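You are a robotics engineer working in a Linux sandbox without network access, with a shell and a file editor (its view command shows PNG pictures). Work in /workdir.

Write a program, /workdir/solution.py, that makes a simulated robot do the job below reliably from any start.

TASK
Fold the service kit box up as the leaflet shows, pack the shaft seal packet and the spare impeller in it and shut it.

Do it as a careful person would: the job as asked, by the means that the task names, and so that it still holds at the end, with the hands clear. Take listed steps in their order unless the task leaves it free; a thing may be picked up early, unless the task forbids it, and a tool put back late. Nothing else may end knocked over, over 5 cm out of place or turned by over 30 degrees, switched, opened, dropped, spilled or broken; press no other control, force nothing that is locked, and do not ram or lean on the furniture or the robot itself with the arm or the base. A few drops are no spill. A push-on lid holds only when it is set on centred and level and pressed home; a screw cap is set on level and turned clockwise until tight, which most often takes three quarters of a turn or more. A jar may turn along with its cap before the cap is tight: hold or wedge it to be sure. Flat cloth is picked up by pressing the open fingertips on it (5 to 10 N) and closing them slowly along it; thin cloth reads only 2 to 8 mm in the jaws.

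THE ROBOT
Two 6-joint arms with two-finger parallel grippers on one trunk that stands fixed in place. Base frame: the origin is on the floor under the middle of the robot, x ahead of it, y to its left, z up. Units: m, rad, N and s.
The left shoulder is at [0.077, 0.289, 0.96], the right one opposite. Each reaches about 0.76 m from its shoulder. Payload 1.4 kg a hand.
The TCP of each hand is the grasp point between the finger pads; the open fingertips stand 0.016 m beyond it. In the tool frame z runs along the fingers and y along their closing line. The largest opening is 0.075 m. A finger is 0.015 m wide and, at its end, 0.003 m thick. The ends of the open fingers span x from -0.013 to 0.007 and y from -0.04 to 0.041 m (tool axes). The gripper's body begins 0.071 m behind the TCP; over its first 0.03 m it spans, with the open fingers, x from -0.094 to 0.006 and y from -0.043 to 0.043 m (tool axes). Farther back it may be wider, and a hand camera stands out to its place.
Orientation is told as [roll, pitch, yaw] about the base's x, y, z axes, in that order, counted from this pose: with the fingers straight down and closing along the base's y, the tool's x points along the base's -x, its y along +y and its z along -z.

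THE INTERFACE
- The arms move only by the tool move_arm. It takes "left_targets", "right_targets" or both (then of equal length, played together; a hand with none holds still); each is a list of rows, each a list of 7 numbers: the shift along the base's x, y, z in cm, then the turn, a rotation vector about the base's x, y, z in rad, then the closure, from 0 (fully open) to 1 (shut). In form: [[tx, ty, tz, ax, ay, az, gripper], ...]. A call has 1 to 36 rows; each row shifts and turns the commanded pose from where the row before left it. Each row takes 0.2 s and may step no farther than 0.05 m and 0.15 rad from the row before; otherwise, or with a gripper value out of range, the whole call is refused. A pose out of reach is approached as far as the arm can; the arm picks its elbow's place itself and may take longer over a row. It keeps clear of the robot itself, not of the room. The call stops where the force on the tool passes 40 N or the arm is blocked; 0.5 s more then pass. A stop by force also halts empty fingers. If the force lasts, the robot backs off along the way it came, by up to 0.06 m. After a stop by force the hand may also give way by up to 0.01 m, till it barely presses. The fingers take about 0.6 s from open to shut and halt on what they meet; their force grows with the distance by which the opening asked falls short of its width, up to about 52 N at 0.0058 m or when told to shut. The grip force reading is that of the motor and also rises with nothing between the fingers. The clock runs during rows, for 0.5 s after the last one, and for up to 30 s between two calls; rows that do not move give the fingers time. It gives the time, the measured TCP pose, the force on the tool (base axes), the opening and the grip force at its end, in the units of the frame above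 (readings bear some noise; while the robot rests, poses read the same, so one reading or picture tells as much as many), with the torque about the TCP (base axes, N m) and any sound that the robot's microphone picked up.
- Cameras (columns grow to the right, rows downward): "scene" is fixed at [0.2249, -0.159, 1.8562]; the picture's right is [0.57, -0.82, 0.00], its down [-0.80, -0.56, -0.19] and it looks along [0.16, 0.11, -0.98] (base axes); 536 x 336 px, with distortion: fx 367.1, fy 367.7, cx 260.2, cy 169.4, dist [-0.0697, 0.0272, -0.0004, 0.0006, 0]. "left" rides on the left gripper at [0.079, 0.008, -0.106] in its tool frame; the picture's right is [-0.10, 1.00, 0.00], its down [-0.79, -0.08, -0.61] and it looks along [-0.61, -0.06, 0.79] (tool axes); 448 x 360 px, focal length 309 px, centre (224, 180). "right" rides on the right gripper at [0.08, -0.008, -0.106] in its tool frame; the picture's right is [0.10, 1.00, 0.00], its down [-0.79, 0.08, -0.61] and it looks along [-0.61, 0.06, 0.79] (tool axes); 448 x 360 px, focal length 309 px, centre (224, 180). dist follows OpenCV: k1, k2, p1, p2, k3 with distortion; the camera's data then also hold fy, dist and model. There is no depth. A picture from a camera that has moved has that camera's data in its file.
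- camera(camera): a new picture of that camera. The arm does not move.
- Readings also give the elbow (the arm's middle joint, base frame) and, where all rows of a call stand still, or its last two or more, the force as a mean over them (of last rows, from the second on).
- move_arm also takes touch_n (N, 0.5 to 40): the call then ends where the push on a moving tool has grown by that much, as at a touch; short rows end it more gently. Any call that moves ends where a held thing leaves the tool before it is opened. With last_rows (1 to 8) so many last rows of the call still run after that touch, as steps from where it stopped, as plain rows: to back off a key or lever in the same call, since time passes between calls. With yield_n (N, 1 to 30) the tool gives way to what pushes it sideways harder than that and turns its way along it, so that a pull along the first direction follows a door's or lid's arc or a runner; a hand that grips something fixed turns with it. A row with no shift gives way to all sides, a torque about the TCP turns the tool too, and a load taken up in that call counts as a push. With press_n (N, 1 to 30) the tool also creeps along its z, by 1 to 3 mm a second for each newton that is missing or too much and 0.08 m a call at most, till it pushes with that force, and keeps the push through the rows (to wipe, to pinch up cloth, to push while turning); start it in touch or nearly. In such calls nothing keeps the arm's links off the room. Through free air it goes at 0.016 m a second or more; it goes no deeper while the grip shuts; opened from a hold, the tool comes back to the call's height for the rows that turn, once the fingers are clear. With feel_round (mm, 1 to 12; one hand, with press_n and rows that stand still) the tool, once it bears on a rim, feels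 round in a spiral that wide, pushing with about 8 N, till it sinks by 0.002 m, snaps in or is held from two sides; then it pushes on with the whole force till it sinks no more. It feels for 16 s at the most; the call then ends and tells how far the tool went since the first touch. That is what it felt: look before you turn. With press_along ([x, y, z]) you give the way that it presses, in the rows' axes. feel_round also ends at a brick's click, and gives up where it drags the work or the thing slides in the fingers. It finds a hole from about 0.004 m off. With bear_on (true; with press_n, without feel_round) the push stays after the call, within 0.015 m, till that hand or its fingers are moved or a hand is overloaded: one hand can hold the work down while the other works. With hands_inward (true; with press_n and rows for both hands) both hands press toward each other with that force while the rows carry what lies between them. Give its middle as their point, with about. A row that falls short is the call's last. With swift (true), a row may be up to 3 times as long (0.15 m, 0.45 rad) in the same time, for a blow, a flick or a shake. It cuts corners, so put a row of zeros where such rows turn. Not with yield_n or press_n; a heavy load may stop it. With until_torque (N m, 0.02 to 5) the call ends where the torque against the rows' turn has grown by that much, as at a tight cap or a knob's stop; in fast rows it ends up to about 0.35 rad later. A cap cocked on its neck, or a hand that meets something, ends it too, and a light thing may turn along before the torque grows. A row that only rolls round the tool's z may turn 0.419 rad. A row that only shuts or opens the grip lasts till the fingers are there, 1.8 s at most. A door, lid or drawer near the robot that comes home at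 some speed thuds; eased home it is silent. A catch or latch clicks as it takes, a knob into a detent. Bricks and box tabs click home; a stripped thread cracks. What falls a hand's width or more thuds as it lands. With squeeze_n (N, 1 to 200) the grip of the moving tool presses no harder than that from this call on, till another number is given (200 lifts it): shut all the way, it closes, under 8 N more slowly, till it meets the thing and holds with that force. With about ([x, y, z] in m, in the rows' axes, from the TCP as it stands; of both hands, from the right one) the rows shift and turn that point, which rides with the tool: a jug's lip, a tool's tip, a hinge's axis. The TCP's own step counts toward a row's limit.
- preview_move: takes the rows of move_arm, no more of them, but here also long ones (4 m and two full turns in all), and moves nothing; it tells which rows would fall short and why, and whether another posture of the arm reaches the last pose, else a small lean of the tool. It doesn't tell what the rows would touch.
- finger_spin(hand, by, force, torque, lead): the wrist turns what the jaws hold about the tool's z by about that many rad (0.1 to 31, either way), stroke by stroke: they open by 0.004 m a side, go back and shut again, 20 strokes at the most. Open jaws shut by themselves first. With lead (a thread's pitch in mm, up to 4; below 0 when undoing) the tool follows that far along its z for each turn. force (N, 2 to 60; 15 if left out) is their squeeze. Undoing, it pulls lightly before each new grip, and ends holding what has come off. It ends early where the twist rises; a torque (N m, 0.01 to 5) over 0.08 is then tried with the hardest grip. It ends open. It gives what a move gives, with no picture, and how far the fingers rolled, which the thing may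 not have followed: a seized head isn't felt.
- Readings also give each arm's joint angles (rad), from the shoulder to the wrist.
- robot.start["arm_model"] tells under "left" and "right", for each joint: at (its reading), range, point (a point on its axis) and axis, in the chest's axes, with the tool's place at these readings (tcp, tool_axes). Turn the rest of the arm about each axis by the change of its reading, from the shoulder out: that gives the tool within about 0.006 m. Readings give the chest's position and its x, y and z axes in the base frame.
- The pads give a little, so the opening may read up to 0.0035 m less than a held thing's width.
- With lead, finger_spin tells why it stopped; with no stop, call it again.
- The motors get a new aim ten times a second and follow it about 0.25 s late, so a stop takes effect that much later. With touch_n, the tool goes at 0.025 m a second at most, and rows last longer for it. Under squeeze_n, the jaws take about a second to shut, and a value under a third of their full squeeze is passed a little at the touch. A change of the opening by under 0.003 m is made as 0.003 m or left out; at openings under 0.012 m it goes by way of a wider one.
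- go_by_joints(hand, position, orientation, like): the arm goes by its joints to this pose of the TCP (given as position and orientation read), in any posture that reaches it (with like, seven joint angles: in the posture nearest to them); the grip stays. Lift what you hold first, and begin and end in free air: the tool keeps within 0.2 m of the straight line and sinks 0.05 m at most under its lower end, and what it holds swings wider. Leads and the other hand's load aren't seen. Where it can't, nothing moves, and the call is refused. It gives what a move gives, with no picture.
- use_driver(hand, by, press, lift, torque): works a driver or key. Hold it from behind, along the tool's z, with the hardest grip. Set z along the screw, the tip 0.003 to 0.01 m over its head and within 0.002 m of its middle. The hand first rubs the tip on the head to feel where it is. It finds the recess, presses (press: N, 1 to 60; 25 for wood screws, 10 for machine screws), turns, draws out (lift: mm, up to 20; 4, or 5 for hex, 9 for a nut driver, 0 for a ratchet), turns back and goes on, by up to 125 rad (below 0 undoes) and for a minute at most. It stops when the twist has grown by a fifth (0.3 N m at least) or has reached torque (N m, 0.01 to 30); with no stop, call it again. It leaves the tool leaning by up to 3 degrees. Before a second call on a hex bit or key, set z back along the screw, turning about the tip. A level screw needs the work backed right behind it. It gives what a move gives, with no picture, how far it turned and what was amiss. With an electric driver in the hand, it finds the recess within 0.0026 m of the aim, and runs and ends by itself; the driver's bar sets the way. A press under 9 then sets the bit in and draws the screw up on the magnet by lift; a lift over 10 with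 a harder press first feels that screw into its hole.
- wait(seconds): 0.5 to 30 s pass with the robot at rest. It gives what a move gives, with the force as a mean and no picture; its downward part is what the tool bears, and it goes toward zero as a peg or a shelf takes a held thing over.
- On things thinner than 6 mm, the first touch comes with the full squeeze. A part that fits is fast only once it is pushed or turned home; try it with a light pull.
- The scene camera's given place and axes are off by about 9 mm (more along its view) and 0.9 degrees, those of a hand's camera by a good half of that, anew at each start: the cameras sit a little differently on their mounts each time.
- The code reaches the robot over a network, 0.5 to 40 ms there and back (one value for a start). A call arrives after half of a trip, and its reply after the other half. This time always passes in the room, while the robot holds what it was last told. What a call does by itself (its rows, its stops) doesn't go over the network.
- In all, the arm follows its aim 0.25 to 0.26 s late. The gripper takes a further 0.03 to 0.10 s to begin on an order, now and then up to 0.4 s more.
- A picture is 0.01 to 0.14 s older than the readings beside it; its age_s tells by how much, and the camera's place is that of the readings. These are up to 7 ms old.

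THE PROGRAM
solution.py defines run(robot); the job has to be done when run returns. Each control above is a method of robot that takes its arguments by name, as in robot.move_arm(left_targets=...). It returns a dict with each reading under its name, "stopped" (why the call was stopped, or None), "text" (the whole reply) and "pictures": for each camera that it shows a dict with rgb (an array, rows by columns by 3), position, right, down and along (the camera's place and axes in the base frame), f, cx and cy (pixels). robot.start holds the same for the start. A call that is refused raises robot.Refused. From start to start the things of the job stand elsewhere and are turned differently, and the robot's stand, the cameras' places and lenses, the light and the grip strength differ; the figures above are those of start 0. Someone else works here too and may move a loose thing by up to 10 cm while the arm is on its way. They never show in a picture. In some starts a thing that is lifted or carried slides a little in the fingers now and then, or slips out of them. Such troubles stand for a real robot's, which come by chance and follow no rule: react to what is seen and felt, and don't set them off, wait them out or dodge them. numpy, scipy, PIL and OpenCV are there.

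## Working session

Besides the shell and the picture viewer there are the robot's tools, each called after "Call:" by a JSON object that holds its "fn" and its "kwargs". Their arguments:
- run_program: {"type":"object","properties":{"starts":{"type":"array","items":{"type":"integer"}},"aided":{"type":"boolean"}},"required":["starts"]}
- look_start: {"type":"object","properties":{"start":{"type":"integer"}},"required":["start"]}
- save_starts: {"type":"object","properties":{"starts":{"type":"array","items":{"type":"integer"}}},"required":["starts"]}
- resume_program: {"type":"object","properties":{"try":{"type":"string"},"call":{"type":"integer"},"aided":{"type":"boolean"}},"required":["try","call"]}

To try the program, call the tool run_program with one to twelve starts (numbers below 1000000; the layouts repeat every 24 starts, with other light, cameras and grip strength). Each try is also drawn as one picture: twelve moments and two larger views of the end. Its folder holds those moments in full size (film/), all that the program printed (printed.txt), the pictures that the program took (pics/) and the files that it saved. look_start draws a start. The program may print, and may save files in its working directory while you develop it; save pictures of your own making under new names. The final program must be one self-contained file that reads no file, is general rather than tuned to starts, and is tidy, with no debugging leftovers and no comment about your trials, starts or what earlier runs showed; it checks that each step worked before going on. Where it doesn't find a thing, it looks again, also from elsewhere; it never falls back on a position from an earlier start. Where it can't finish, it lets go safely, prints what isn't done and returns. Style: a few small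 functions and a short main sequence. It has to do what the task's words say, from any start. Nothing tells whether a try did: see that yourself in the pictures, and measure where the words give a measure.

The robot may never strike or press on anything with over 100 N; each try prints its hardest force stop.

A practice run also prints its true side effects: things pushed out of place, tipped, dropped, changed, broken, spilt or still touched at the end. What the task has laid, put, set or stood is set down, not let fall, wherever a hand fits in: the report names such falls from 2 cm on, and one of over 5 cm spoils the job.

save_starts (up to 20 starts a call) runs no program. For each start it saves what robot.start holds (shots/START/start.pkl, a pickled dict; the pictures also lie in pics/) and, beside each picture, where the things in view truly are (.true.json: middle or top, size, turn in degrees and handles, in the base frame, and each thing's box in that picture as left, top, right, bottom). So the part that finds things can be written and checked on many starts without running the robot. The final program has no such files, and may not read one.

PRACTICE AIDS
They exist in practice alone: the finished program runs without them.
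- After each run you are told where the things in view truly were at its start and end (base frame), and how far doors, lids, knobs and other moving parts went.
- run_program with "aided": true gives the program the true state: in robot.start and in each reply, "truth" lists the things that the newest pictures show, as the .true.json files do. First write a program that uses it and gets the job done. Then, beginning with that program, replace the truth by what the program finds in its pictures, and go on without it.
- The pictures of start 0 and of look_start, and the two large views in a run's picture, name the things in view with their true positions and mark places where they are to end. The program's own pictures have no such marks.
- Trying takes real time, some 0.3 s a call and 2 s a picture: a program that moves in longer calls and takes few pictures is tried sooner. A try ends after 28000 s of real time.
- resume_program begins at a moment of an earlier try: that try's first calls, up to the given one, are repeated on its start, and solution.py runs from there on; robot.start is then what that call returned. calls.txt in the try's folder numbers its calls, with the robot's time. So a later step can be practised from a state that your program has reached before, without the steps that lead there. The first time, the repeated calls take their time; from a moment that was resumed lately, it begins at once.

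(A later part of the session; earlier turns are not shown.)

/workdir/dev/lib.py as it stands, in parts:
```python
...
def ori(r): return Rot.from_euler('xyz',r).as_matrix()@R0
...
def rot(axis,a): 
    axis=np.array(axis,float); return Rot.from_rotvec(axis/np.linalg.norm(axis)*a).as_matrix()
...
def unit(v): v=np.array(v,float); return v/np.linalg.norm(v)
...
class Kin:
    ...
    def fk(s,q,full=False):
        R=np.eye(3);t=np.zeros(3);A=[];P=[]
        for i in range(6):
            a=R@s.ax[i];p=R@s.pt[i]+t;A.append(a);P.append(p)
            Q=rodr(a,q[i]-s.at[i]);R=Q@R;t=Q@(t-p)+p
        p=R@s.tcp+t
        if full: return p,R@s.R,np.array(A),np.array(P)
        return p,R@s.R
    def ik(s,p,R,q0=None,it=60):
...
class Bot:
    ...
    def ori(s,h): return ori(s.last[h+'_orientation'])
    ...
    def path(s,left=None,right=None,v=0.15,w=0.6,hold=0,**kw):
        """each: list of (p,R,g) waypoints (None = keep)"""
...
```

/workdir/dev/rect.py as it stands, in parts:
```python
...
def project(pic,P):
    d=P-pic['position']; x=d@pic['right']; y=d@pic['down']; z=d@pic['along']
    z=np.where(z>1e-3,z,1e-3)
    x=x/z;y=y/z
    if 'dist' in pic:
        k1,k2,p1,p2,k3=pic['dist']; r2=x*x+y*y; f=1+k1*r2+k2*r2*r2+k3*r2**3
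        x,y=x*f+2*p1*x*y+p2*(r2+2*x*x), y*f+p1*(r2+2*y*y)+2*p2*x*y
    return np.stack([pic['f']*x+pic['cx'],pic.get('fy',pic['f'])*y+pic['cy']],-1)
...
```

Call:
{"fn": "run_program", "kwargs": {"starts": [21]}}

```text
start 21: the program ran to its end; ended at 158 s after 88 calls; force stops 14, the hardest at 51 N; side effects: none; picture: runs/011_start21/film.png
truly, at the start (base frame, m): service kit box middle [0.501, 0.055, 0.741], turned 19.0 degrees; shaft seal packet middle [0.767, -0.179, 0.749], turned -83.0 degrees; service kit box inside top [0.5, 0.056, 0.743], turned 19.0 degrees; spare impeller middle [0.632, -0.221, 0.748], turned -42.0 degrees; service kit box lid flap middle [0.407, 0.334, 0.741], turned to 0.0 degrees (shut 90.0, open 0.0); service kit box left front ear middle [0.426, -0.079, 0.741], turned to -0.0 degrees (shut 90.0, open 0.0); service kit box lid middle [0.436, 0.245, 0.741], turned to 0.0 degrees (shut 90.0, open 0.0); service kit box left side middle [0.393, 0.018, 0.741], turned to -0.0 degrees (shut 90.0, open 0.0); service kit box left lid wing middle [0.339, 0.216, 0.741], turned to 0.0 degrees (shut 90.0, open 0.0); service kit box right lid wing middle [0.532, 0.281, 0.741], turned to 0.0 degrees (shut 90.0, open 0.0); service kit box inner wall middle [0.552, -0.1, 0.741], turned to -0.0 degrees (shut 90.0, open 0.0); service kit box wall top middle [0.543, -0.072, 0.741], turned to -0.0 degrees (shut 90.0, open 0.0); service kit box front wall middle [0.534, -0.043, 0.741], turned to -0.0 degrees (shut 90.0, open 0.0); service kit box left back ear middle [0.361, 0.116, 0.741], turned to 0.0 degrees (shut 90.0, open 0.0); service kit box back wall middle [0.468, 0.152, 0.741], turned to -0.0 degrees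 (shut 90.0, open 0.0); service kit box right back ear middle [0.575, 0.188, 0.741], turned to 0.0 degrees (shut 90.0, open 0.0)
truly, at the end (base frame, m): service kit box middle [0.501, 0.055, 0.741], turned 19.0 degrees; shaft seal packet middle [0.767, -0.179, 0.749], turned -83.0 degrees; service kit box inside top [0.5, 0.056, 0.743], turned 19.0 degrees; spare impeller middle [0.632, -0.221, 0.748], turned -42.0 degrees; service kit box inner wall middle [0.552, -0.1, 0.741], turned to -0.0 degrees (shut 90.0, open 0.0); service kit box left front ear middle [0.426, -0.079, 0.741], turned to -0.0 degrees (shut 90.0, open 0.0); service kit box lid flap middle [0.407, 0.334, 0.741], turned to 0.0 degrees (shut 90.0, open 0.0); service kit box wall top middle [0.543, -0.072, 0.741], turned to -0.0 degrees (shut 90.0, open 0.0); service kit box front wall middle [0.534, -0.043, 0.741], turned to -0.0 degrees (shut 90.0, open 0.0); service kit box left lid wing middle [0.339, 0.216, 0.741], turned to 0.0 degrees (shut 90.0, open 0.0); service kit box lid middle [0.436, 0.245, 0.741], turned to 0.0 degrees (shut 90.0, open 0.0); service kit box left side middle [0.393, 0.018, 0.741], turned to -0.0 degrees (shut 90.0, open 0.0); service kit box right front ear middle [0.64, -0.007, 0.741], turned to -0.0 degrees (shut 90.0, open 0.0); service kit box right lid wing middle [0.532, 0.281, 0.741], turned to 0.0 degrees (shut 90.0, open 0.0); service kit box left back ear middle [0.361, 0.116, 0.741], turned to 0.0 degrees (shut 90.0, open 0.0); service kit box back wall middle [0.468, 0.152, 0.741], turned to -0.0 degrees (shut 90.0, open 0.0)
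truly, parts that move: service kit box lid flap turns from 90 (shut) to 0 (open) degrees: 0 at the start, 0 to 0 on the way, 0 at the end; service kit box left front ear turns from 90 (shut) to 0 (open) degrees: -0 at the start, -0 to -0 on the way, -0 at the end; service kit box lid turns from 90 (shut) to 0 (open) degrees: 0 at the start, 0 to 0 on the way, 0 at the end; service kit box left side turns from 90 (shut) to 0 (open) degrees: -0 at the start, -0 to -0 on the way, -0 at the end; service kit box left lid wing turns from 90 (shut) to 0 (open) degrees: 0 at the start, 0 to 0 on the way, 0 at the end; service kit box right lid wing turns from 90 (shut) to 0 (open) degrees: 0 at the start, 0 to 0 on the way, 0 at the end; service kit box inner wall turns from 90 (shut) to 0 (open) degrees: -0 at the start, -0 to -0 on the way, -0 at the end; service kit box wall top turns from 90 (shut) to 0 (open) degrees: -0 at the start, -0 to -0 on the way, -0 at the end
```

```bash
cd /workdir; cp $(ls -d runs/*/ | sort -V | tail -1)/data.pkl dev/press21.pkl; python3 - <<'E'
import sys; sys.path.insert(0,'dev')
from lib import *
d=pickle.load(open('dev/press21.pkl','rb'))
I=[0,1,3,4,5,6]
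for h in('left','right'):
    K=Kin(d['start'],h); E=[];T=[]
    for i,x in enumerate(d['data']):
        if x['h']!=h: continue
        r=x['r']; q=np.array(r[h+'_joint angles'])[I]
        p,R,A,P=K.fk(q,True)
        pm=np.array(r[h+'_position']); Rm=ori(r[h+'_orientation'])
        qm,_=K.ik(pm,Rm,q); qc,_=K.ik(x['p'],x['R'],q)
        Jv=np.cross(A,p+R[:,2]*0.016-P)
        F=np.array(r[h+'_mean force'])
        E.append(qc-qm); T.append(-Jv@F)
        if h=='left' and i%36<18: print((pm+Rm[:,2]*0.016).round(4),F.round(1),(qc-qm).round(3),(-Jv@F).round(2))
    E=np.array(E);T=np.array(T)
    for j in range(6):
        k=np.polyfit(T[:,j],E[:,j],1)
        print(j,'kp',(1/k[0]).round(1),'off',k[1].round(4),'res',np.std(E[:,j]-np.polyval(k,T[:,j])).round(4),np.std(E[:,j]).round(4))
E
```

```text
[0.272  0.3827 0.7404] [-2.5 -0.6 18.5] [ 0.006  0.053  0.017 -0.067 -0.002  0.008] [ 0.07  3.25  0.71 -1.43 -0.29 -0.03]
[0.27   0.3821 0.7378] [-2.1 -0.3 33.2] [ 0.004  0.087  0.038 -0.148 -0.004  0.006] [ 0.11  6.36  2.24 -2.11 -0.53 -0.02]Traceback (most recent call last):
  File "<stdin>", line 14, in <module>
KeyError: 'left_mean force'
```

```bash
cd /workdir; python3 - <<'E'
import sys; sys.path.insert(0,'dev')
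from lib import *
d=pickle.load(open('dev/press21.pkl','rb'))
I=[0,1,3,4,5,6]
for h in('left','right'):
    K=Kin(d['start'],h); E=[];T=[]
    for i,x in enumerate(d['data']):
        r=x['r']
        if x['h']!=h or r['stopped']: continue
        q=np.array(r[h+'_joint angles'])[I]
        p,R,A,P=K.fk(q,True)
        pm=np.array(r[h+'_position']); Rm=ori(r[h+'_orientation'])
        qm,_=K.ik(pm,Rm,q); qc,_=K.ik(x['p'],x['R'],q)
        Jv=np.cross(A,p+R[:,2]*0.016-P)
        F=np.array(r[h+'_mean force'])
        if i%9 and d['data'][i-1]['r']['stopped'] or any(y['r']['stopped'] for y in d['data'][i//9*9:i]): continue
        E.append(qc-qm); T.append(-Jv@F)
        if h=='right': print((pm+Rm[:,2]*0.016).round(4),F.round(1),(qc-qm).round(3),(-Jv@F).round(2))
    E=np.array(E);T=np.array(T)
    for j in range(6):
        k=np.polyfit(T[:,j],E[:,j],1)
        print(j,'kp',(1/k[0]).round(1),'off',k[1].round(4),'res',np.std(E[:,j]-np.polyval(k,T[:,j])).round(4),np.std(E[:,j]).round(4))
E
```

```text
0 kp 91.2 off -0.0046 res 0.0062 0.013
1 kp 95.7 off -0.0018 res 0.0129 0.0211
2 kp 44.9 off 0.0141 res 0.0131 0.022
3 kp 10.9 off 0.0633 res 0.0307 0.067
4 kp 22.0 off 0.0001 res 0.0159 0.0325
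5 kp 9.7 off 0.0061 res 0.0135 0.0314
[ 0.4838 -0.1985  0.7394] [-1.   0.1  4.8] [-0.     0.026  0.013 -0.027  0.002 -0.005] [-0.17  1.79  0.56 -0.45  0.11 -0.01]
[ 0.4834 -0.1984  0.7382] [-4.  -0.3 10.4] [-0.     0.056  0.013 -0.057  0.002 -0.005] [-0.28  3.42  0.53 -1.44  0.2   0.01]
[ 0.4836 -0.1984  0.7374] [-6.7 -0.9 15.3] [-0.     0.085  0.018 -0.093  0.003 -0.005] [-0.29  4.85  0.49 -2.34  0.25  0.04]
[ 0.484  -0.1988  0.7377] [-8.  -0.9 15. ] [-0.005  0.079  0.009 -0.148  0.01  -0.008] [-0.44  4.49 -0.01 -2.9   0.31  0.04]
[ 0.4829 -0.1946  0.7375] [ 3.  -2.4 16.6] [ 0.022  0.073  0.037 -0.125 -0.023  0.02 ] [ 1.33  7.42  3.92 -0.17 -0.45  0.12]
[ 0.4826 -0.1976  0.7378] [ 3.4  0.7 17.2] [ 0.     0.078  0.051 -0.062 -0.014 -0.004] [ 0.04  7.89  4.71  0.45  0.12 -0.04]
[ 0.4839 -0.2004  0.7376] [-5.6  2.  15.1] [-0.018  0.084  0.022 -0.083  0.054 -0.023] [-1.41  5.13  1.05 -1.87  0.83 -0.13]
[ 0.4832 -0.1968  0.7374] [-5.6 -1.8 15.8] [ 0.009  0.083  0.02  -0.093  0.038  0.006] [ 0.2   5.24  0.87 -2.15  0.13  0.06]
[ 0.4833 -0.1969  0.739 ] [3.  0.4 7.4] [ 0.006  0.034  0.017 -0.039  0.028  0.002] [ 0.14  3.77  2.51  0.48  0.06 -0.03]
[ 0.4831 -0.1999  0.743 ] [-3.5 -0.6  7.1] [ 0.002  0.038  0.007 -0.033  0.002 -0.008] [-0.07  2.12  0.07 -1.03  0.42 -0.19]
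[ 0.4826 -0.1985  0.7424] [-6.6 -1.9 12.9] [ 0.007  0.067  0.009 -0.067  0.024 -0.009] [ 0.12  3.8   0.   -1.95  0.69 -0.34]
[ 0.4828 -0.1987  0.7414] [-6.8 -3.5 18.1] [ 0.014  0.09   0.021 -0.111  0.039 -0.019] [ 0.79  5.86  0.9  -2.17  0.83 -0.39]
[ 0.4837 -0.1988  0.741 ] [-8.  -3.9 17.5] [ 0.013  0.088  0.004 -0.159  0.041 -0.026] [ 0.83  5.38  0.29 -2.74  0.71 -0.42]
[ 0.4831 -0.1965  0.7412] [ 1.2 -8.  19.8] [ 0.045  0.082  0.041 -0.149  0.013 -0.013] [ 3.52  8.24  4.02 -0.4  -0.01 -0.06]
[ 0.4821 -0.1984  0.7415] [ 1.7 -4.  18.8] [ 0.018  0.084  0.048 -0.07   0.037 -0.035] [ 1.86  7.99  4.33  0.15  0.66 -0.14]
[ 0.4836 -0.2027  0.7417] [-5.6  0.1 16.3] [-0.001  0.083  0.018 -0.086  0.09  -0.049] [-0.6   5.42  1.05 -1.78  1.39 -0.46]
[ 0.4829 -0.1989  0.7416] [-3.5 -4.8 18.1] [ 0.031  0.083  0.021 -0.108  0.079 -0.026] [ 1.69  6.56  2.08 -1.38  0.68 -0.29]
[ 0.4831 -0.1988  0.7429] [ 4.2 -2.6  9. ] [ 0.018  0.033  0.023 -0.055  0.047 -0.027] [1.52 4.56 3.23 0.75 0.18 0.02]
[ 0.483  -0.1992  0.7413] [-1.5 -0.1  5.7] [ 0.002  0.038  0.    -0.022  0.004  0.004] [-0.1   2.01  0.53 -0.58 -0.32  0.13]
[ 0.483  -0.2005  0.7404] [-5.1 -0.7 11.1] [-0.005  0.065 -0.    -0.054 -0.023  0.002] [-0.23  3.42  0.24 -1.67 -0.57  0.34]
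[ 0.4831 -0.2003  0.7394] [-6.8  0.3 16.2] [-0.013  0.088  0.008 -0.092 -0.04   0.015] [-0.81  5.26  0.76 -2.18 -0.73  0.44]
[ 0.4839 -0.2008  0.739 ] [-8.9  1.6 15.5] [-0.027  0.085 -0.011 -0.14  -0.036  0.024] [-1.57  4.66  0.12 -2.69 -0.27  0.48]
[ 0.4823 -0.1966  0.7391] [ 2.6  2.1 13.8] [ 0.002  0.062  0.027 -0.122 -0.086  0.04 ] [-0.6   6.32  3.45 -0.05 -1.11  0.12]
[ 0.482  -0.1995  0.7395] [ 1.9  4.8 15.6] [-0.014  0.071  0.042 -0.058 -0.084  0.018] [-1.83  7.16  4.22  0.34 -0.8   0.03]
[ 0.4838 -0.2023  0.7394] [-7.6  4.8 17.6] [-0.044  0.091  0.016 -0.086 -0.02   0.012] [-2.78  6.06  1.42 -1.85 -0.1   0.33]
[ 0.4832 -0.2003  0.7395] [-6.2  0.3 15.6] [-0.012  0.087  0.01  -0.09  -0.037  0.035] [-0.74  5.12  0.82 -2.04 -0.73  0.42]
[ 0.4834 -0.2002  0.7411] [2.2 3.7 7.6] [-0.012  0.034  0.012 -0.039 -0.038  0.028] [-1.33  3.86  2.59  0.49 -0.22 -0.05]
[ 0.4837 -0.2003  0.7402] [0.5 1.  5.3] [-0.     0.033 -0.002 -0.016 -0.011 -0.009] [-0.37  2.37  1.12 -0.23 -0.16 -0.  ]
[ 0.484  -0.1999  0.739 ] [-5.9 -1.6  9. ] [-0.001  0.061 -0.001 -0.043 -0.012 -0.01 ] [ 0.06  2.36 -0.4  -2.18 -0.31 -0.17]
[ 0.4843 -0.2001  0.738 ] [-6.  -0.7 13.2] [-0.004  0.081  0.012 -0.082 -0.02  -0.011] [-0.29  4.13  0.34 -2.48 -0.42 -0.19]
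[ 0.4857 -0.2003  0.7386] [-7.7  0.5 12.8] [-0.016  0.072 -0.001 -0.133 -0.019 -0.023] [-0.97  3.75  0.14 -2.89 -0.04 -0.3 ]
[ 0.4833 -0.1964  0.7386] [ 5.6  1.5 12.6] [ 0.009  0.073  0.006 -0.098 -0.07   0.008] [-0.07  6.46  3.61  0.19 -0.96  0.2 ]
[ 0.4833 -0.1997  0.738 ] [ 4.9  4.4 13.6] [-0.008  0.075  0.038 -0.043 -0.067 -0.006] [-1.35  6.97  4.31  0.54 -0.52  0.14]
[ 0.4846 -0.2023  0.7379] [-6.4  3.5 14.7] [-0.035  0.083  0.019 -0.073 -0.001 -0.018] [-2.12  4.98  0.91 -2.27  0.22 -0.31]
[ 0.4842 -0.2002  0.7382] [-5.3 -0.4 13.5] [-0.005  0.085  0.004 -0.078 -0.02   0.002] [-0.36  4.43  0.62 -2.33 -0.43 -0.18]
[ 0.4842 -0.2003  0.7395] [5.7 3.6 6.8] [-0.005  0.035  0.008 -0.031 -0.022  0.002] [-0.97  4.25  3.11  1.03 -0.2   0.14]
0 kp 74.3 off 0.0021 res 0.005 0.0167
1 kp 135.9 off 0.0322 res 0.0158 0.0202
2 kp 135.0 off 0.004 res 0.0089 0.0146
3 kp 63.3 off -0.0613 res 0.0331 0.0383
4 kp 15.1 off -0.0026 res 0.0177 0.0408
5 kp 17.1 off -0.0023 res 0.0131 0.0192
```

```bash
cd /workdir; cat > dev/t1.py <<'E'
import sys; sys.path.insert(0,'dev')
from lib import *
from rect import project
d=pickle.load(open('dev/cal21.pkl','rb'))
pics=[x['pic'] for x in d['data'] if 'pic' in x]
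c=np.array([0.501,0.055,0.743]); Q=rot([0,0,1],18.6*D)
res=0.0005
Y,X=np.meshgrid(np.arange(0.34,-0.21,-res),np.arange(0.16,-0.16,-res))
P=c+np.stack([X,Y,0*X],-1)@Q.T
ims=[]
for i in(2,17,10,27):
    uv=project(pics[i],P).astype(np.float32)
    o=cv2.remap(pics[i]['rgb'],uv[...,0],uv[...,1],cv2.INTER_CUBIC)
    for x in np.arange(-0.14,0.15,0.02):
        for y in np.arange(-0.2,0.33,0.02): cv2.circle(o,(int((0.34-y)/res),int((0.16-x)/res)),2,(0,255,0) if abs(x)>1e-6 and abs(y)>1e-6 else (255,0,0),-1)
    ims.append(o)
cv2.imwrite('dev/out/a.png',cv2.resize(np.vstack([np.hstack(ims[:2]),np.hstack(ims[2:])])[...,::-1],None,fx=0.85,fy=0.85,interpolation=cv2.INTER_AREA))
E
python3 dev/t1.py
```

```text
(no output)
```

View /workdir/dev/out/a.png

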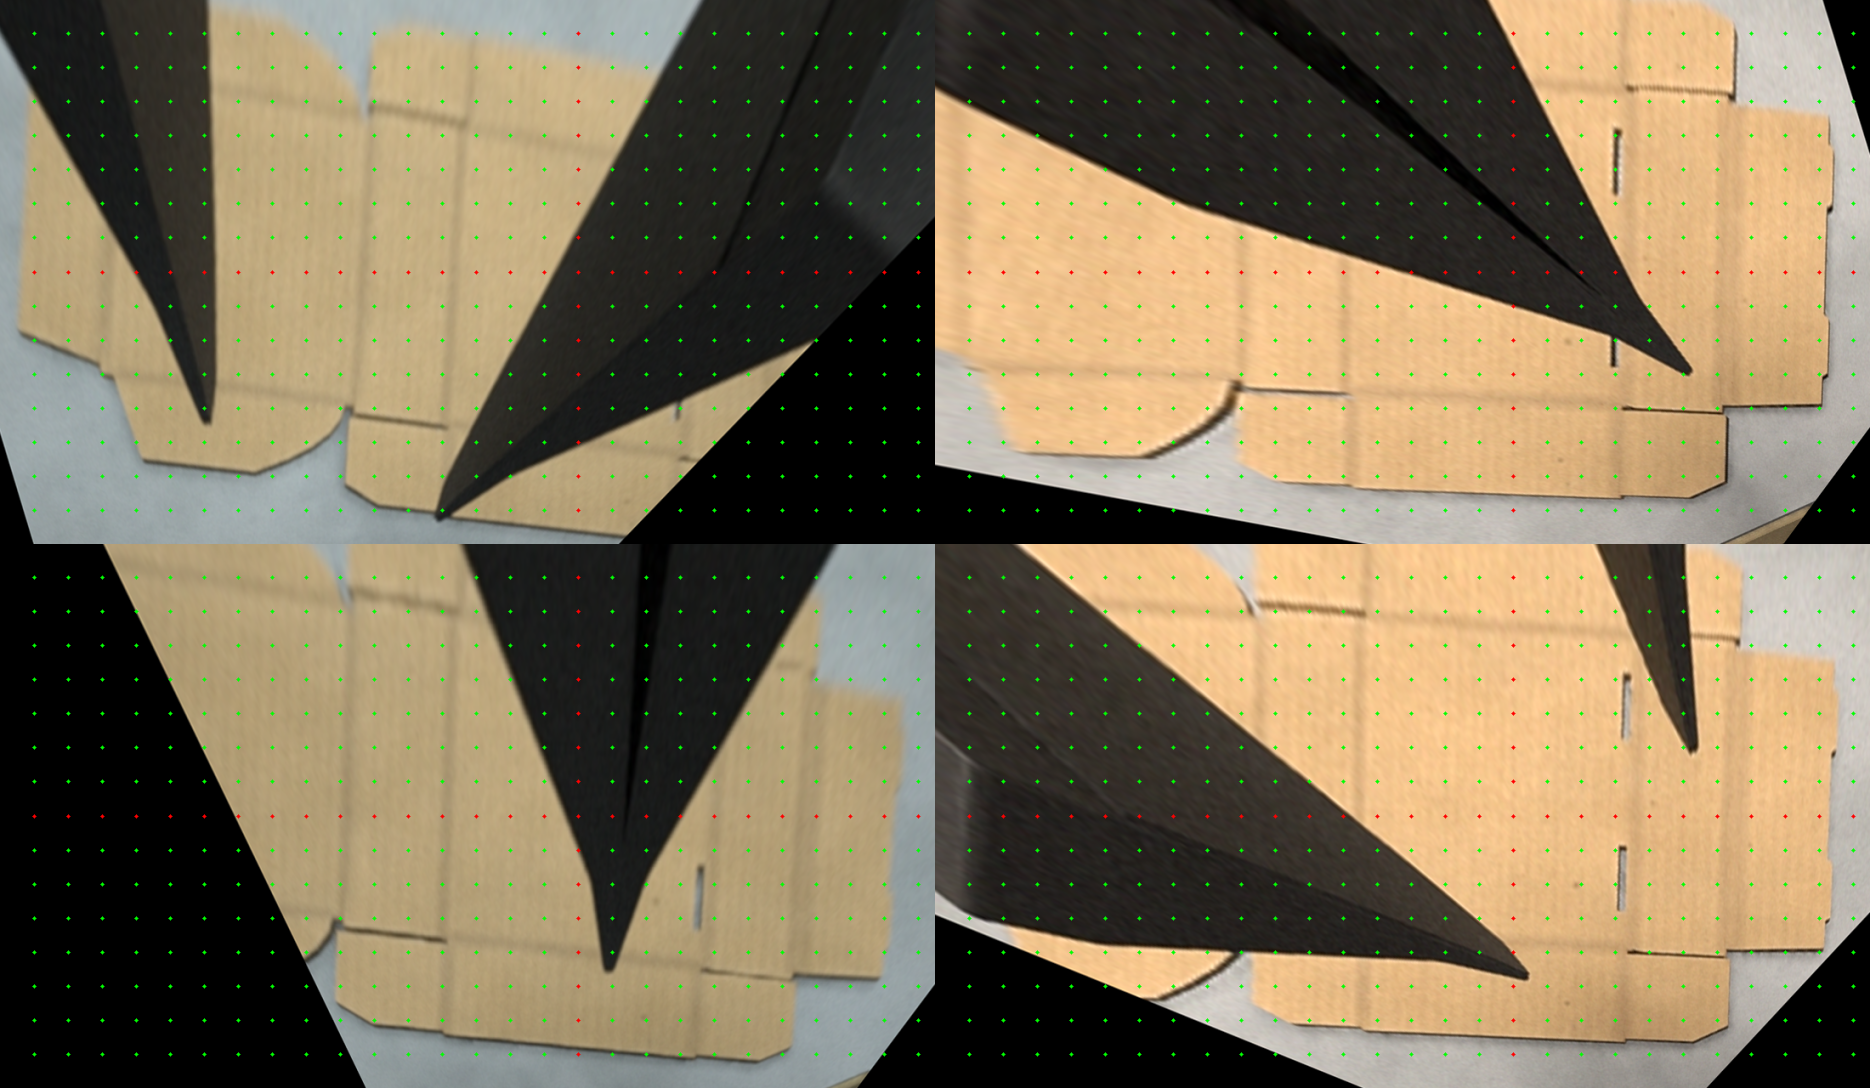

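```bash
cd /workdir; cat > dev/vis0.py <<'E'
from lib import *
from rect import project
from scipy.ndimage import map_coordinates, gaussian_filter
half=[(0,-185.5),(33,-185.5),(33,-188.7),(69,-188.7),(69,-185.5),(85,-185.5),(85,-136.5),None,(88,-132),(128,-132),(138,-113),(138,-73.2),None,(139.7,-73.2),(139.7,73.2),None,(138,73.2),(138,113),(128,132),(88,132),None,(86,134),(100,144),(112,162),(122,186),(122,250),(86,267),None,(80,274),(70,316.7),(0,316.7)]
slots=[(32,-72),(32,-67.3),(70,-67.3),(70,-72),(32,-72)]
def samples(half=half,step=3):
    P=[];N=[]
    for poly in(half,slots):
      for a,b in zip(poly[:-1],poly[1:]):
        if a is None or b is None: continue
        a=np.array(a,float);b=np.array(b,float);L=np.linalg.norm(b-a)
        if L<6: continue
        t=(b-a)/L
        for u in np.arange(2.5,L-2,step):
            for m in(1,-1):
                P.append([m*(a+t*u)[0],(a+t*u)[1],3]);N.append([m*t[1],-t[0],0])
    return np.array(P)/1000,np.array(N)
def fingermask(h,w,margin=9):
    cam=dict(position=np.array([0.079,0.008 if h=='left' else -0.008,-0.106]),f=309.1,cx=224,cy=180)
    s=1 if h=='left' else -1
    cam['along']=unit([-0.6095,-0.063*s,0.79]); r=np.array([-0.098*s,0.995,0]); cam['right']=unit(r-cam['along']*(r@cam['along'])); cam['down']=np.cross(cam['along'],cam['right'])
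    m=np.zeros((360,448),np.uint8)
    for sg in(1,-1):
        pts=np.array([[x,sg*(w/2+y),z] for x,y,z in[(0.007,0,0.017),(-0.007,0,0.017),(0.007,0.003,0.017),(0.007,0,-0.06),(0.007,0.033,-0.045),(0.007,0.033,-0.06),(-0.07,0,-0.04),(-0.07,0.033,-0.04)]])
        cv2.fillConvexPoly(m,cv2.convexHull(project(cam,pts).astype(np.int32)),1)
    m[290:]=1
    return cv2.dilate(m,cv2.getStructuringElement(cv2.MORPH_ELLIPSE,(2*margin+1,)*2))>0
def moved(pic,x):
    R=Rot.from_rotvec(x[3:]).as_matrix(); o=dict(pic); o['position']=pic['position']+x[:3]
    for k in('right','down','along'): o[k]=R@pic[k]
    return o
def fit(pic,mask,P,N):
    f=pic['rgb'].astype(float); f=gaussian_filter(f[...,0]-f[...,2],0.8)
    x=np.zeros(6); sig=np.r_[[0.012]*3,[0.06]*3]
    for rng_ in(45,35,25,15,10,6,4,3,3):
        c=moved(pic,x); uv=project(c,P); T=np.cross(N,[0,0,1])
        t=project(c,P+T*1e-4)-uv; n=np.stack([t[:,1],-t[:,0]],1); n/=np.linalg.norm(n,axis=1)[:,None]
        n*=np.sign(((project(c,P+N*1e-4)-uv)*n).sum(1))[:,None]
        s=np.arange(-rng_-2,rng_+2.1,0.5); S=uv[:,None]+n[:,None]*s[None,:,None]
        v=map_coordinates(f,[S[...,1],S[...,0]],order=1); bad=map_coordinates(mask.astype(float),[S[...,1],S[...,0]],order=0,cval=1)>0
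        g=v[:,:-4]-v[:,4:]; g[bad[:,:-4]|bad[:,4:]]=0; s=s[2:-2]
        k=(g*(1-0.4*np.abs(s)/rng_)).argmax(1); i=np.arange(len(k)); k=np.clip(k,1,len(s)-2)
        a,b_,c_=g[i,k-1],g[i,k],g[i,k+1]; d=s[k]+0.5*np.clip(0.5*(a-c_)/np.minimum(a-2*b_+c_,-1e-6),-1,1)
        ok=(b_>12)&~bad[:,len(bad[0])//2]&((P-c['position'])@c['along']>0.03)
        J=np.stack([((project(moved(pic,x+1e-5*e),P)-uv)*n).sum(1)/1e-5 for e in np.eye(6)],1)[ok]; d=d[ok]
        dx=np.zeros(6)
        for it in range(12):
            sc=max(0.5,rng_*(1 if it<2 else 0.2)); w=1/(1+((d-J@dx)/sc)**2)**2/max(1,rng_/3)**2/4
            H=(J.T*w)@J+np.diag(1/sig**2); dx=np.linalg.solve(H,(J.T*w)@d-x/sig**2)
        x=x+dx; r=d-J@dx
    return x,(np.abs(r)<1).sum(),len(r),np.median(np.abs(r)),np.sqrt(np.diag(np.linalg.inv(H)))
E
cat > dev/t1.py <<'E'
import sys; sys.path.insert(0,'dev')
from vis0 import *
d=pickle.load(open('dev/cal21.pkl','rb'))
X=[x for x in d['data'] if 'pic' in x]
c=np.array([0.501,0.055,0.740]); Q=rot([0,0,1],18.6*D)
P,N=samples(); P=c+P@Q.T; N=N@Q.T
res=0.0003
Y,XX=np.meshgrid(np.arange(0.33,-0.2,-res),np.arange(0.15,-0.15,-res))
G=c+np.stack([XX,Y,0*XX+0.003],-1)@Q.T
acc=0;W=0;out=[]
for i,x in enumerate(X):
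    m=fingermask(x['h'],x['r'][x['h']+'_gripper_width'])
    e,n,n0,med,sd=fit(x['pic'],m,P,N); out.append((e,sd,n,n0))
    print(i,x['h'],(e[:3]*1000).round(1),(e[3:]/D).round(1),n,n0,med.round(2),(sd[:3]*1000).round(1))
    if n<0.6*n0: continue
    cam=moved(x['pic'],e); uv=project(cam,G).astype(np.float32)
    im=x['pic']['rgb'].astype(np.float32); o=cv2.remap(im,uv[...,0],uv[...,1],cv2.INTER_CUBIC); w=cv2.remap((~m).astype(np.float32),uv[...,0],uv[...,1],cv2.INTER_LINEAR)
    dd=G-cam['position']; w=w*(np.abs(dd[...,2])/np.linalg.norm(dd,axis=-1)**3)**3
    acc=acc+o*w[...,None];W=W+w
o=np.clip(acc/(W[...,None]+1e-9),0,255).astype(np.uint8)
px=lambda p,m=1:(int(round((0.33-p[1]/1000)/res)),int(round((0.15-m*p[0]/1000)/res)))
for poly in(half,slots):
  for p in poly:
    if p:
        for m in(1,-1): cv2.circle(o,px(p,m),1,(255,0,0),-1)
cv2.imwrite('dev/out/a.png',o[...,::-1]); pickle.dump(out,open('dev/fit21.pkl','wb'))
E
python3 dev/t1.py
```

```text
0 left [ 6.8  0.1 -0. ] [-2.   0.5  1.4] 69 103 0.61 [2.5 4.4 1.3]
1 left [-3.7 -6.5 -0.4] [-2.7 -0.9  3.3] 124 141 0.24 [1.7 2.  2.2]
2 left [-1.4 -4.8  2.8] [-3.9 -0.2  3.5] 174 194 0.28 [1.  1.6 1.8]
3 left [2.1 1.1 1.6] [-1.7 -1.1  2.8] 44 59 0.27 [ 8.9  8.8 10.6]
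4 left [-1.5  0.1  1.9] [-2.7 -1.   4. ] 87 88 0.25 [3.5 7.6 3.6]
5 left [-0.8  0.4  0.8] [-1.   0.7  2. ] 106 113 0.21 [5.3 4.9 7.1]
6 left [-0.8 -4.6 -3.9] [-3.  -0.4  2. ] 82 98 0.18 [7.2 5.2 4.3]
7 left [ 0.4 -3.7 -6.4] [-0.7  0.3  2.6] 74 90 0.27 [5.4 7.6 1.1]
8 left [-0.7 -2.9 -4.3] [-2.7  0.3  3.3] 96 122 0.39 [4.2 1.6 5.2]
9 left [-1.9 -3.4  0.5] [-1.7  0.7  2.1] 98 117 0.19 [1.5 2.  2. ]
10 left [ 3.7 -0.5  1.6] [-3.4  0.7  2.6] 222 251 0.2 [0.6 1.3 0.8]
11 left [-4.  -7.2 -2.3] [-1.6 -1.   3.3] 157 195 0.19 [2.6 1.5 3.9]
12 left [ 5.3 -2.1  7.7] [-1.  -0.1  1.9] 99 167 0.72 [1.2 1.8 1.1]
13 left [ 4.5  4.3 -7.8] [-1.7 -1.5  2.8] 86 124 0.56 [2.6 2.1 3.6]
14 left [-1.  -4.7  2.2] [-2.3  0.2  2.1] 144 167 0.18 [0.5 1.1 2.9]
15 left [6.4 4.4 1.4] [-3.5 -0.2  2. ] 90 110 0.3 [2.2 2.4 3.5]
16 right [-0.3 -3.  -3.1] [-0.8 -0.   1.7] 182 194 0.12 [1.  0.6 1.6]
17 right [ 2.4 -3.7 -1.6] [-1.2  0.2  1.8] 197 231 0.2 [0.7 0.4 1.3]
18 right [-7.2  0.9 -4.7] [-0.5 -1.3  1.9] 99 104 0.14 [1.7 1.7 1.8]
19 right [-3.7 -1.3 -5.5] [-0.3 -0.5  1.9] 174 188 0.23 [0.9 0.4 0.9]
20 right [ 4.5 -1.9 -2.6] [-1.8  0.1  1.8] 133 160 0.21 [1.6 0.5 1.5]
21 right [-1.2 -6.6 -3.1] [-0.5 -0.4  2.3] 97 113 0.15 [2.2 4.7 7.6]
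22 right [-2.4 -4.8 -4.2] [-0.8 -0.1  2.2] 136 158 0.15 [0.8 2.3 1.6]
23 right [ 4.5 -2.  -0.9] [-2.2  0.4  1.5] 109 109 0.18 [4.5 5.2 4.5]
24 right [ 0.2  0.4 -4.7] [-0.4 -0.   1.8] 168 200 0.24 [1.4 0.8 1.8]
25 right [ 2.4 -4.2 -6.5] [-1.5 -0.5  2.6] 105 110 0.21 [5.  3.6 4.1]
26 right [ 1.6 -3.2 -2.1] [-0.8  0.5  2.2] 172 197 0.17 [0.7 0.9 1.2]
27 right [ 2.6 -4.8 -3.4] [-1.3  0.3  1.8] 233 263 0.15 [0.7 0.8 1.3]
28 right [-0.2 -0.1 -1.4] [-1.3 -0.1  1.8] 146 167 0.18 [1.6 2.4 2.1]
29 right [-6.9 -0.1 -4.6] [-0.2 -1.1  1.7] 126 147 0.32 [2.6 1.2 1.4]
30 right [-2.7 -1.4 -4.4] [-0.9 -0.7  1.7] 187 202 0.27 [0.5 0.7 1.6]
31 right [-0.1 -5.4 -4.9] [-0.3 -0.2  1.9] 210 235 0.21 [0.6 0.6 0.9]
```

View /workdir/dev/out/a.png

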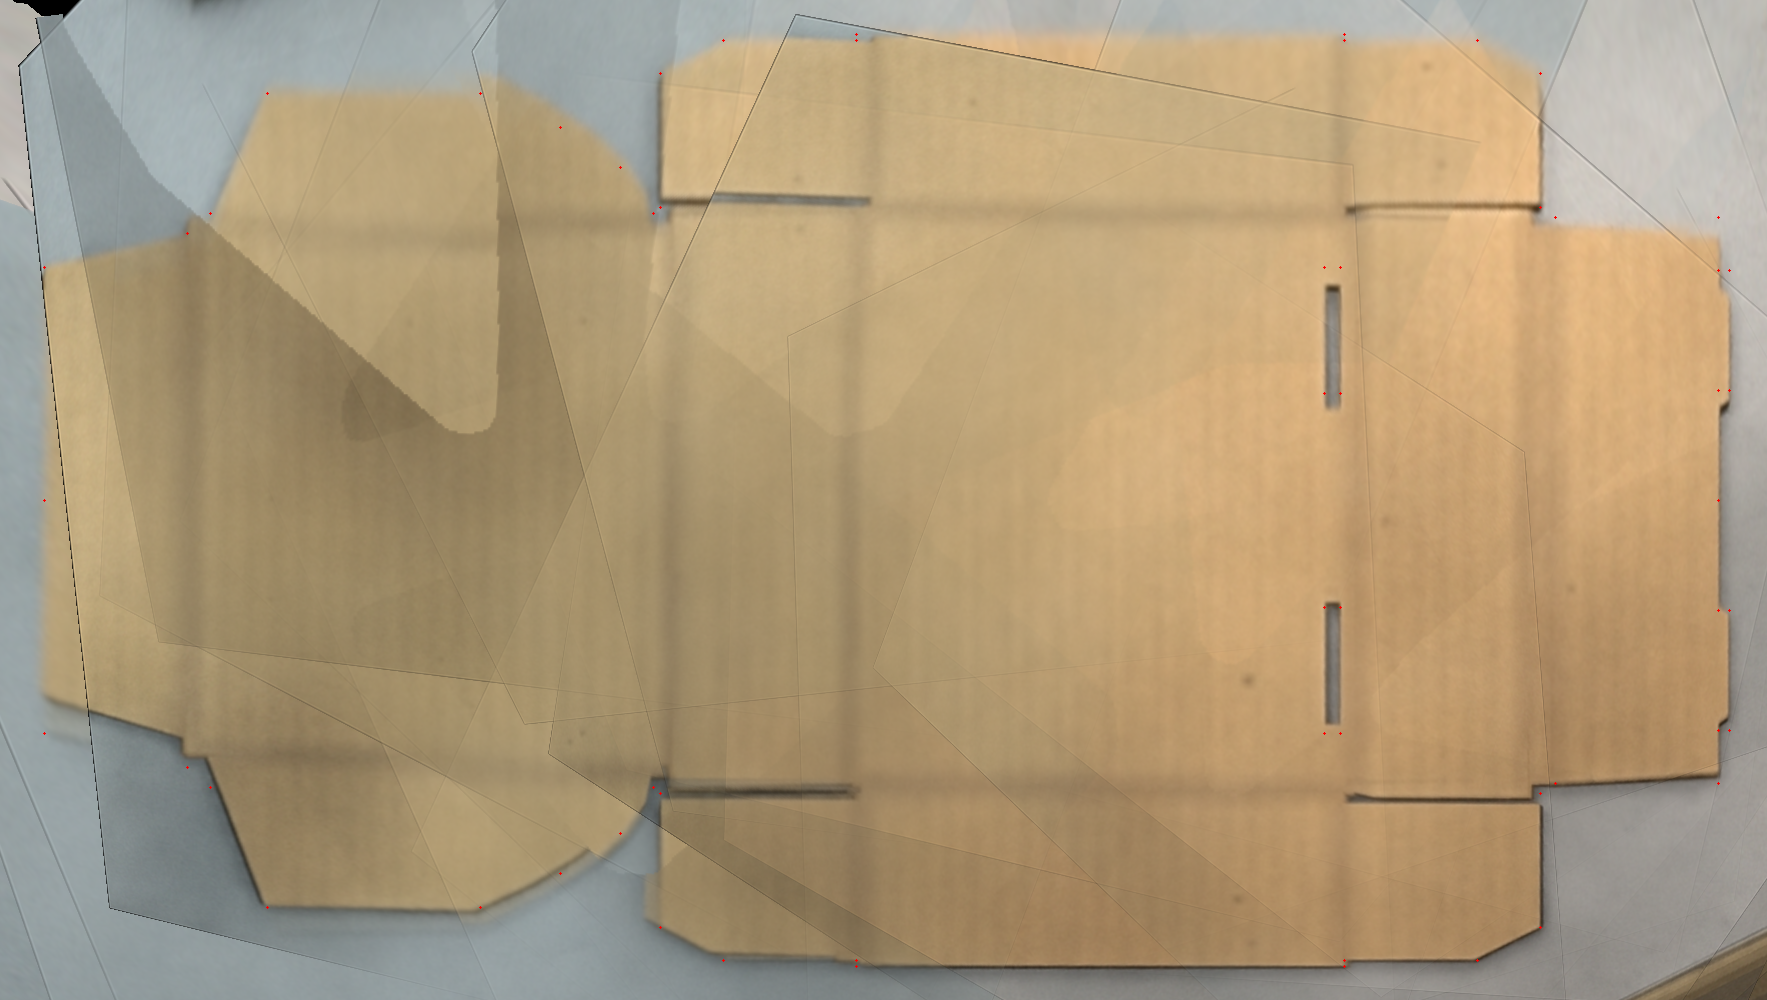

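```bash
cd /workdir; cat > dev/t2.py <<'E'
import sys; sys.path.insert(0,'dev')
from vis0 import *
import vis0
from scipy.optimize import least_squares
d=pickle.load(open('dev/cal21.pkl','rb'))
X=[x for x in d['data'] if 'pic' in x]
V=dict(iwend=185.5,tab0=30,tab1=65,iw1=80.5,iw0=84,earc1=128,earc2=113,earw=138,earin=90,fw=88,w0=134,w1x=93,w1y=139,w2x=104,w2y=152,w3y=186,w4y=251,w5y=268,f0=76,f1=64,s0=29.5,s1=66,sy0=67.8,sy1=72.3)
def polys(v):
    half=[(0,-v['iwend']),(v['tab0']-1,-v['iwend']),None,(v['tab0']+2,-188.7),(v['tab1']-2,-188.7),None,(v['tab1']+1,-v['iwend']),(v['iw1'],-v['iwend']),(v['iw0'],-136.5),None,(v['earin'],-132),(v['earc1'],-132),(v['earw'],-v['earc2']),(v['earw'],-73.2),None,(140,-73.2),(140,73.2),None,(v['earw'],73.2),(v['earw'],v['earc2']),(v['earc1'],132),(v['earin'],132),None,(82,v['w0']),(v['w1x'],v['w1y']),(v['w2x'],v['w2y']),(122.4,v['w3y']),(122.4,v['w4y']),(82,v['w5y']),None,(v['f0'],272.7),(v['f1'],316.7),(0,316.7),None,
      (v['s0'],-v['sy1']),(v['s0'],-v['sy0']),(v['s1'],-v['sy0']),(v['s1'],-v['sy1']),(v['s0'],-v['sy1'])]
    return half
def segs(v):
    h=polys(v); return np.array([(a,b) for a,b in zip(h[:-1],h[1:]) if a and b],float)
S0=segs(V); idx=[]
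for i,(a,b) in enumerate(S0):
    L=np.linalg.norm(b-a)
    for u in (np.arange(2.2,L-2,3) if L>5 else [L/2]): idx+=[(i,u/L,1),(i,u/L,-1)]
idx=np.array(idx); si=idx[:,0].astype(int)
def pts(v,box):
    S=segs(v)[si]; t=S[:,1]-S[:,0]; p=S[:,0]+t*idx[:,1:2]; t/=np.linalg.norm(t,axis=1)[:,None]
    P=np.c_[p[:,0]*idx[:,2],p[:,1],3+0*p[:,0]]/1000; N=np.c_[t[:,1]*idx[:,2],-t[:,0],0*t[:,0]]
    Q=rot([0,0,1],box[2]); return np.r_[box[:2],0.74]+P@Q.T,N@Q.T
box=np.array([0.501,0.055,18.6*D]); I=[0,1,3,4,5,6]
K={h:Kin(d['start'],h) for h in('left','right')}
def assoc(pic,cam,mask,P,N,rng_):
    f=pic['rgb'].astype(float); f=gaussian_filter(f[...,0]-f[...,2],0.6)
    uv=project(cam,P); T=np.cross(N,[0,0,1])
    t=project(cam,P+T*1e-4)-uv; n=np.stack([t[:,1],-t[:,0]],1); n/=np.linalg.norm(n,axis=1)[:,None]
    n*=np.sign(((project(cam,P+N*1e-4)-uv)*n).sum(1))[:,None]
    s=np.arange(-rng_-1,rng_+1.1,0.5); S=uv[:,None]+n[:,None]*s[None,:,None]
    v=map_coordinates(f,[S[...,1],S[...,0]],order=1); bad=map_coordinates(mask.astype(float),[S[...,1],S[...,0]],order=0,cval=1)>0
    g=v[:,:-4]-v[:,4:]; s=s[2:-2]; k=np.clip(g.argmax(1),1,len(s)-2); i=np.arange(len(k))
    a,b_,c_=g[i,k-1],g[i,k],g[i,k+1]; dd=s[k]+0.5*np.clip(0.5*(a-c_)/np.minimum(a-2*b_+c_,-1e-6),-1,1)
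    ok=(b_>12)&~bad.any(1)&((P-cam['position'])@cam['along']>0.03)
    return np.where(ok)[0],(uv+n*dd[:,None])[ok],n[ok]
masks=[fingermask(x['h'],x['r'][x['h']+'_gripper_width']) for x in X]
P,N=pts(V,box); E=np.array([fit(x['pic'],m,P,N)[0] for x,m in zip(X,masks)])
keys=list(V)
for rng_ in(5,3,2):
    P,N=pts(V,box); A=[assoc(x['pic'],moved(x['pic'],e),m,P,N,rng_) for x,e,m in zip(X,E,masks)]
    def res(z):
        v=dict(zip(keys,z[:len(keys)])); e=z[len(keys):].reshape(-1,6); P,N=pts(v,box)
        return np.concatenate([((project(moved(x['pic'],ee),P[i])-u)*n).sum(1) for x,ee,(i,u,n) in zip(X,e,A)]+[(e/np.r_[[0.01]*3,[0.06]*3]).ravel()*0.5,(z[:len(keys)]-z0[:len(keys)])*0.1])
    z0=np.r_[list(V.values()),E.ravel()]
    r=least_squares(res,z0,loss='soft_l1',f_scale=0.4,x_scale=np.r_[np.ones(len(keys)),np.tile([1e-3]*6,len(X))],max_nfev=8)
    V=dict(zip(keys,r.x[:len(keys)])); E=r.x[len(keys):].reshape(-1,6)
    print({k:round(float(x),1) for k,x in V.items()},np.median(np.abs(r.fun)))
P,N=pts(V,box)
pickle.dump((V,E,A,P),open('dev/ba21.pkl','wb'))
E
time python3 dev/t2.py
cat > dev/t3.py <<'E'
import sys; sys.path.insert(0,'dev')
from vis0 import *
from scipy.optimize import least_squares
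d=pickle.load(open('dev/cal21.pkl','rb')); V,E,A,P=pickle.load(open('dev/ba21.pkl','rb'))
X=[x for x in d['data'] if 'pic' in x]; I=[0,1,3,4,5,6]
for h in('left','right'):
  K=Kin(d['start'],h); S=[]
  for x,a in zip(X,A):
    if x['h']!=h: continue
    q=np.array(x['r'][h+'_joint angles'])[I]; p,R,Ax,Pt=K.fk(q,True); pic=x['pic']
    qc,_=K.ik(x['p'],x['R'],q)
    com=p+R@np.array([-0.04,0,-0.11]); masses=[(1.0,(Pt[1]+Pt[2])/2,1),(1.0,(Pt[2]+Pt[3])/2,2),(0.45,Pt[4],3),(0.4,Pt[5],4),(0.7,com,5)]
    tg=np.array([sum(np.cross(c-Pt[j],[0,0,-9.81*m])@Ax[j] for m,c,k in masses if k>=j) for j in range(6)])
    S.append((pic,a,Ax,Pt,R,tg,np.sign(qc-q)))
  for name,use in[('off+mount',[1,0,0,0]),('+sag',[1,1,0,0]),('+sag+signgrav',[1,1,1,0]),('+sag+dir',[1,1,0,1]),('all',[1,1,1,1])]:
    def cam(z,s):
        pic,a,Ax,Pt,R,tg,sg=s
        dq=z[:6]+use[1]*z[12:18]*tg/np.array([1,6,3,1,1,1])+use[2]*z[18:24]*np.tanh(tg/0.03)+use[3]*z[24:30]*sg
        return np.r_[dq@np.cross(Ax,pic['position']-Pt)+R@z[6:9],dq@Ax+R@z[9:12]]
    sig=np.r_[[0.03]*6,[0.004]*3,[0.008]*3,[0.02]*18]
    def res(z): return np.concatenate([((project(moved(s[0],cam(z,s)),P[s[1][0]])-s[1][1])*s[1][2]).sum(1) for s in S]+[z/sig*2])
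    r=least_squares(res,np.zeros(30),loss='soft_l1',f_scale=0.7,x_scale=1e-3)
    print(h,name,'med px',np.median(np.abs(r.fun)).round(2),'90%',np.percentile(np.abs(r.fun),90).round(2),'off',(r.x[:6]/D).round(2),'mount',(r.x[6:9]*1000).round(1),(r.x[9:12]/D).round(2))
    if use[1]: print('     ',(r.x[12:].reshape(3,6)/D).round(2).tolist())
E
python3 dev/t3.py
```

```text
{'iwend': 185.8, 'tab0': 30.0, 'tab1': 65.0, 'iw1': 81.0, 'iw0': 83.9, 'earc1': 128.0, 'earc2': 112.0, 'earw': 138.0, 'earin': 90.0, 'fw': 88.0, 'w0': 134.2, 'w1x': 93.6, 'w1y': 138.6, 'w2x': 107.1, 'w2y': 150.1, 'w3y': 184.5, 'w4y': 250.7, 'w5y': 266.3, 'f0': 74.3, 'f1': 63.2, 's0': 29.5, 's1': 66.1, 'sy0': 67.5, 'sy1': 71.9} 0.203605270744594
{'iwend': 185.8, 'tab0': 30.0, 'tab1': 65.0, 'iw1': 81.2, 'iw0': 84.4, 'earc1': 127.8, 'earc2': 111.8, 'earw': 137.9, 'earin': 90.0, 'fw': 88.0, 'w0': 134.3, 'w1x': 93.0, 'w1y': 138.0, 'w2x': 106.6, 'w2y': 151.1, 'w3y': 179.5, 'w4y': 249.7, 'w5y': 265.6, 'f0': 74.3, 'f1': 62.3, 's0': 29.5, 's1': 66.1, 'sy0': 67.2, 'sy1': 71.6} 0.19622316117787156
{'iwend': 185.8, 'tab0': 30.5, 'tab1': 65.0, 'iw1': 81.2, 'iw0': 84.4, 'earc1': 127.8, 'earc2': 111.7, 'earw': 137.9, 'earin': 89.3, 'fw': 88.0, 'w0': 134.4, 'w1x': 92.9, 'w1y': 137.8, 'w2x': 107.0, 'w2y': 151.4, 'w3y': 178.4, 'w4y': 247.7, 'w5y': 263.7, 'f0': 73.3, 'f1': 61.3, 's0': 29.4, 's1': 66.2, 'sy0': 67.0, 'sy1': 71.4} 0.18341427435173382
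left off+mount med px 1.68 90% 3.96 off [-0.61  0.58 -0.74 -0.37 -1.94  2.37] mount [-0.5  5.2 -1.7] [ 0.89 -0.02 -0.02]
left +sag med px 1.13 90% 3.62 off [-0.67 -2.18 -0.62 -1.33 -2.28  2.39] mount [-1.9  2.2  2.9] [-0.01 -0.   -0.02]
      [[0.0, 0.71, 1.01, 0.5, 0.62, -0.3], [0.0, 0.0, 0.0, 0.0, 0.0, 0.0], [0.0, 0.0, 0.0, 0.0, 0.0, 0.0]]
left +sag+signgrav med px 1.1 90% 3.32 off [-0.61 -1.92 -0.46 -1.19 -2.17  2.52] mount [-1.2  2.3  4. ] [ 0.03 -0.18 -0.02]
      [[-0.0, 0.78, 0.88, 0.39, 2.13, -0.01], [0.0, -0.33, -0.18, 0.21, -0.13, -0.52], [0.0, 0.0, 0.0, 0.0, 0.0, 0.0]]
left +sag+dir med px 1.09 90% 3.43 off [-0.57 -2.46  0.1  -1.36 -2.    2.34] mount [-2.2  2.5  3.4] [ 0.28  0.13 -0.02]
      [[0.0, 0.85, 0.59, 0.56, 1.56, -7.1], [-0.0, -0.0, 0.0, 0.0, 0.0, 0.0], [-0.08, -0.13, -0.04, 0.04, 0.05, -0.06]]
left all med px 0.97 90% 3.16 off [-0.56 -2.51  0.37 -1.12 -1.81  2.5 ] mount [-1.1  2.2  5.2] [ 0.44 -0.11 -0.02]
      [[-0.0, 1.03, 0.18, 0.51, 2.74, -0.01], [-0.0, -0.34, 0.15, 0.25, -0.09, -0.95], [-0.08, -0.16, -0.12, 0.02, -0.01, -0.09]]
right off+mount med px 0.86 90% 3.02 off [ 0.09 -0.15 -0.54  1.24  0.78 -2.03] mount [3.4 1.5 7. ] [-0.51 -0.08 -0.01]
right +sag med px 0.69 90% 2.35 off [ 0.13 -1.21 -0.    1.88  0.8  -1.99] mount [ 4.9  0.9 11.8] [-0.61 -0.26  0.01]
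      [[-0.0, 0.44, -0.85, 1.76, 2.17, 0.11], [0.0, 0.0, 0.0, 0.0, 0.0, 0.0], [0.0, 0.0, 0.0, 0.0, 0.0, 0.0]]
right +sag+signgrav med px 0.69 90% 1.69 off [ 0.19 -1.03 -0.09  1.2   0.92 -1.87] mount [4.  0.6 9.2] [-0.7  -0.13 -0.05]
      [[-0.0, 0.54, -0.54, 1.57, -1.86, 0.0], [-0.0, -0.28, -0.04, 0.21, 0.51, -0.04], [0.0, 0.0, 0.0, 0.0, 0.0, 0.0]]
right +sag+dir med px 0.42 90% 1.53 off [ 0.15 -0.35 -1.    1.2   0.78 -1.95] mount [4.2 1.1 7.4] [-0.59 -0.2  -0.09]
      [[0.0, 0.18, -0.04, 1.26, 1.75, 0.05], [0.0, -0.0, 0.0, 0.0, 0.0, -0.0], [-0.14, -0.06, -0.0, 0.01, 0.02, -0.03]]
right all med px 0.37 90% 1.41 off [ 0.14 -0.61 -0.52  0.93  0.79 -1.94] mount [4.  1.  7.8] [-0.62 -0.13 -0.09]
      [[0.0, 0.37, -0.13, 1.29, -0.45, 0.0], [0.0, -0.22, -0.2, 0.22, 0.31, 0.0], [-0.08, -0.07, -0.01, -0.0, 0.05, -0.05]]
real	0m11.503s
user	0m12.293s
sys	0m0.467s
```

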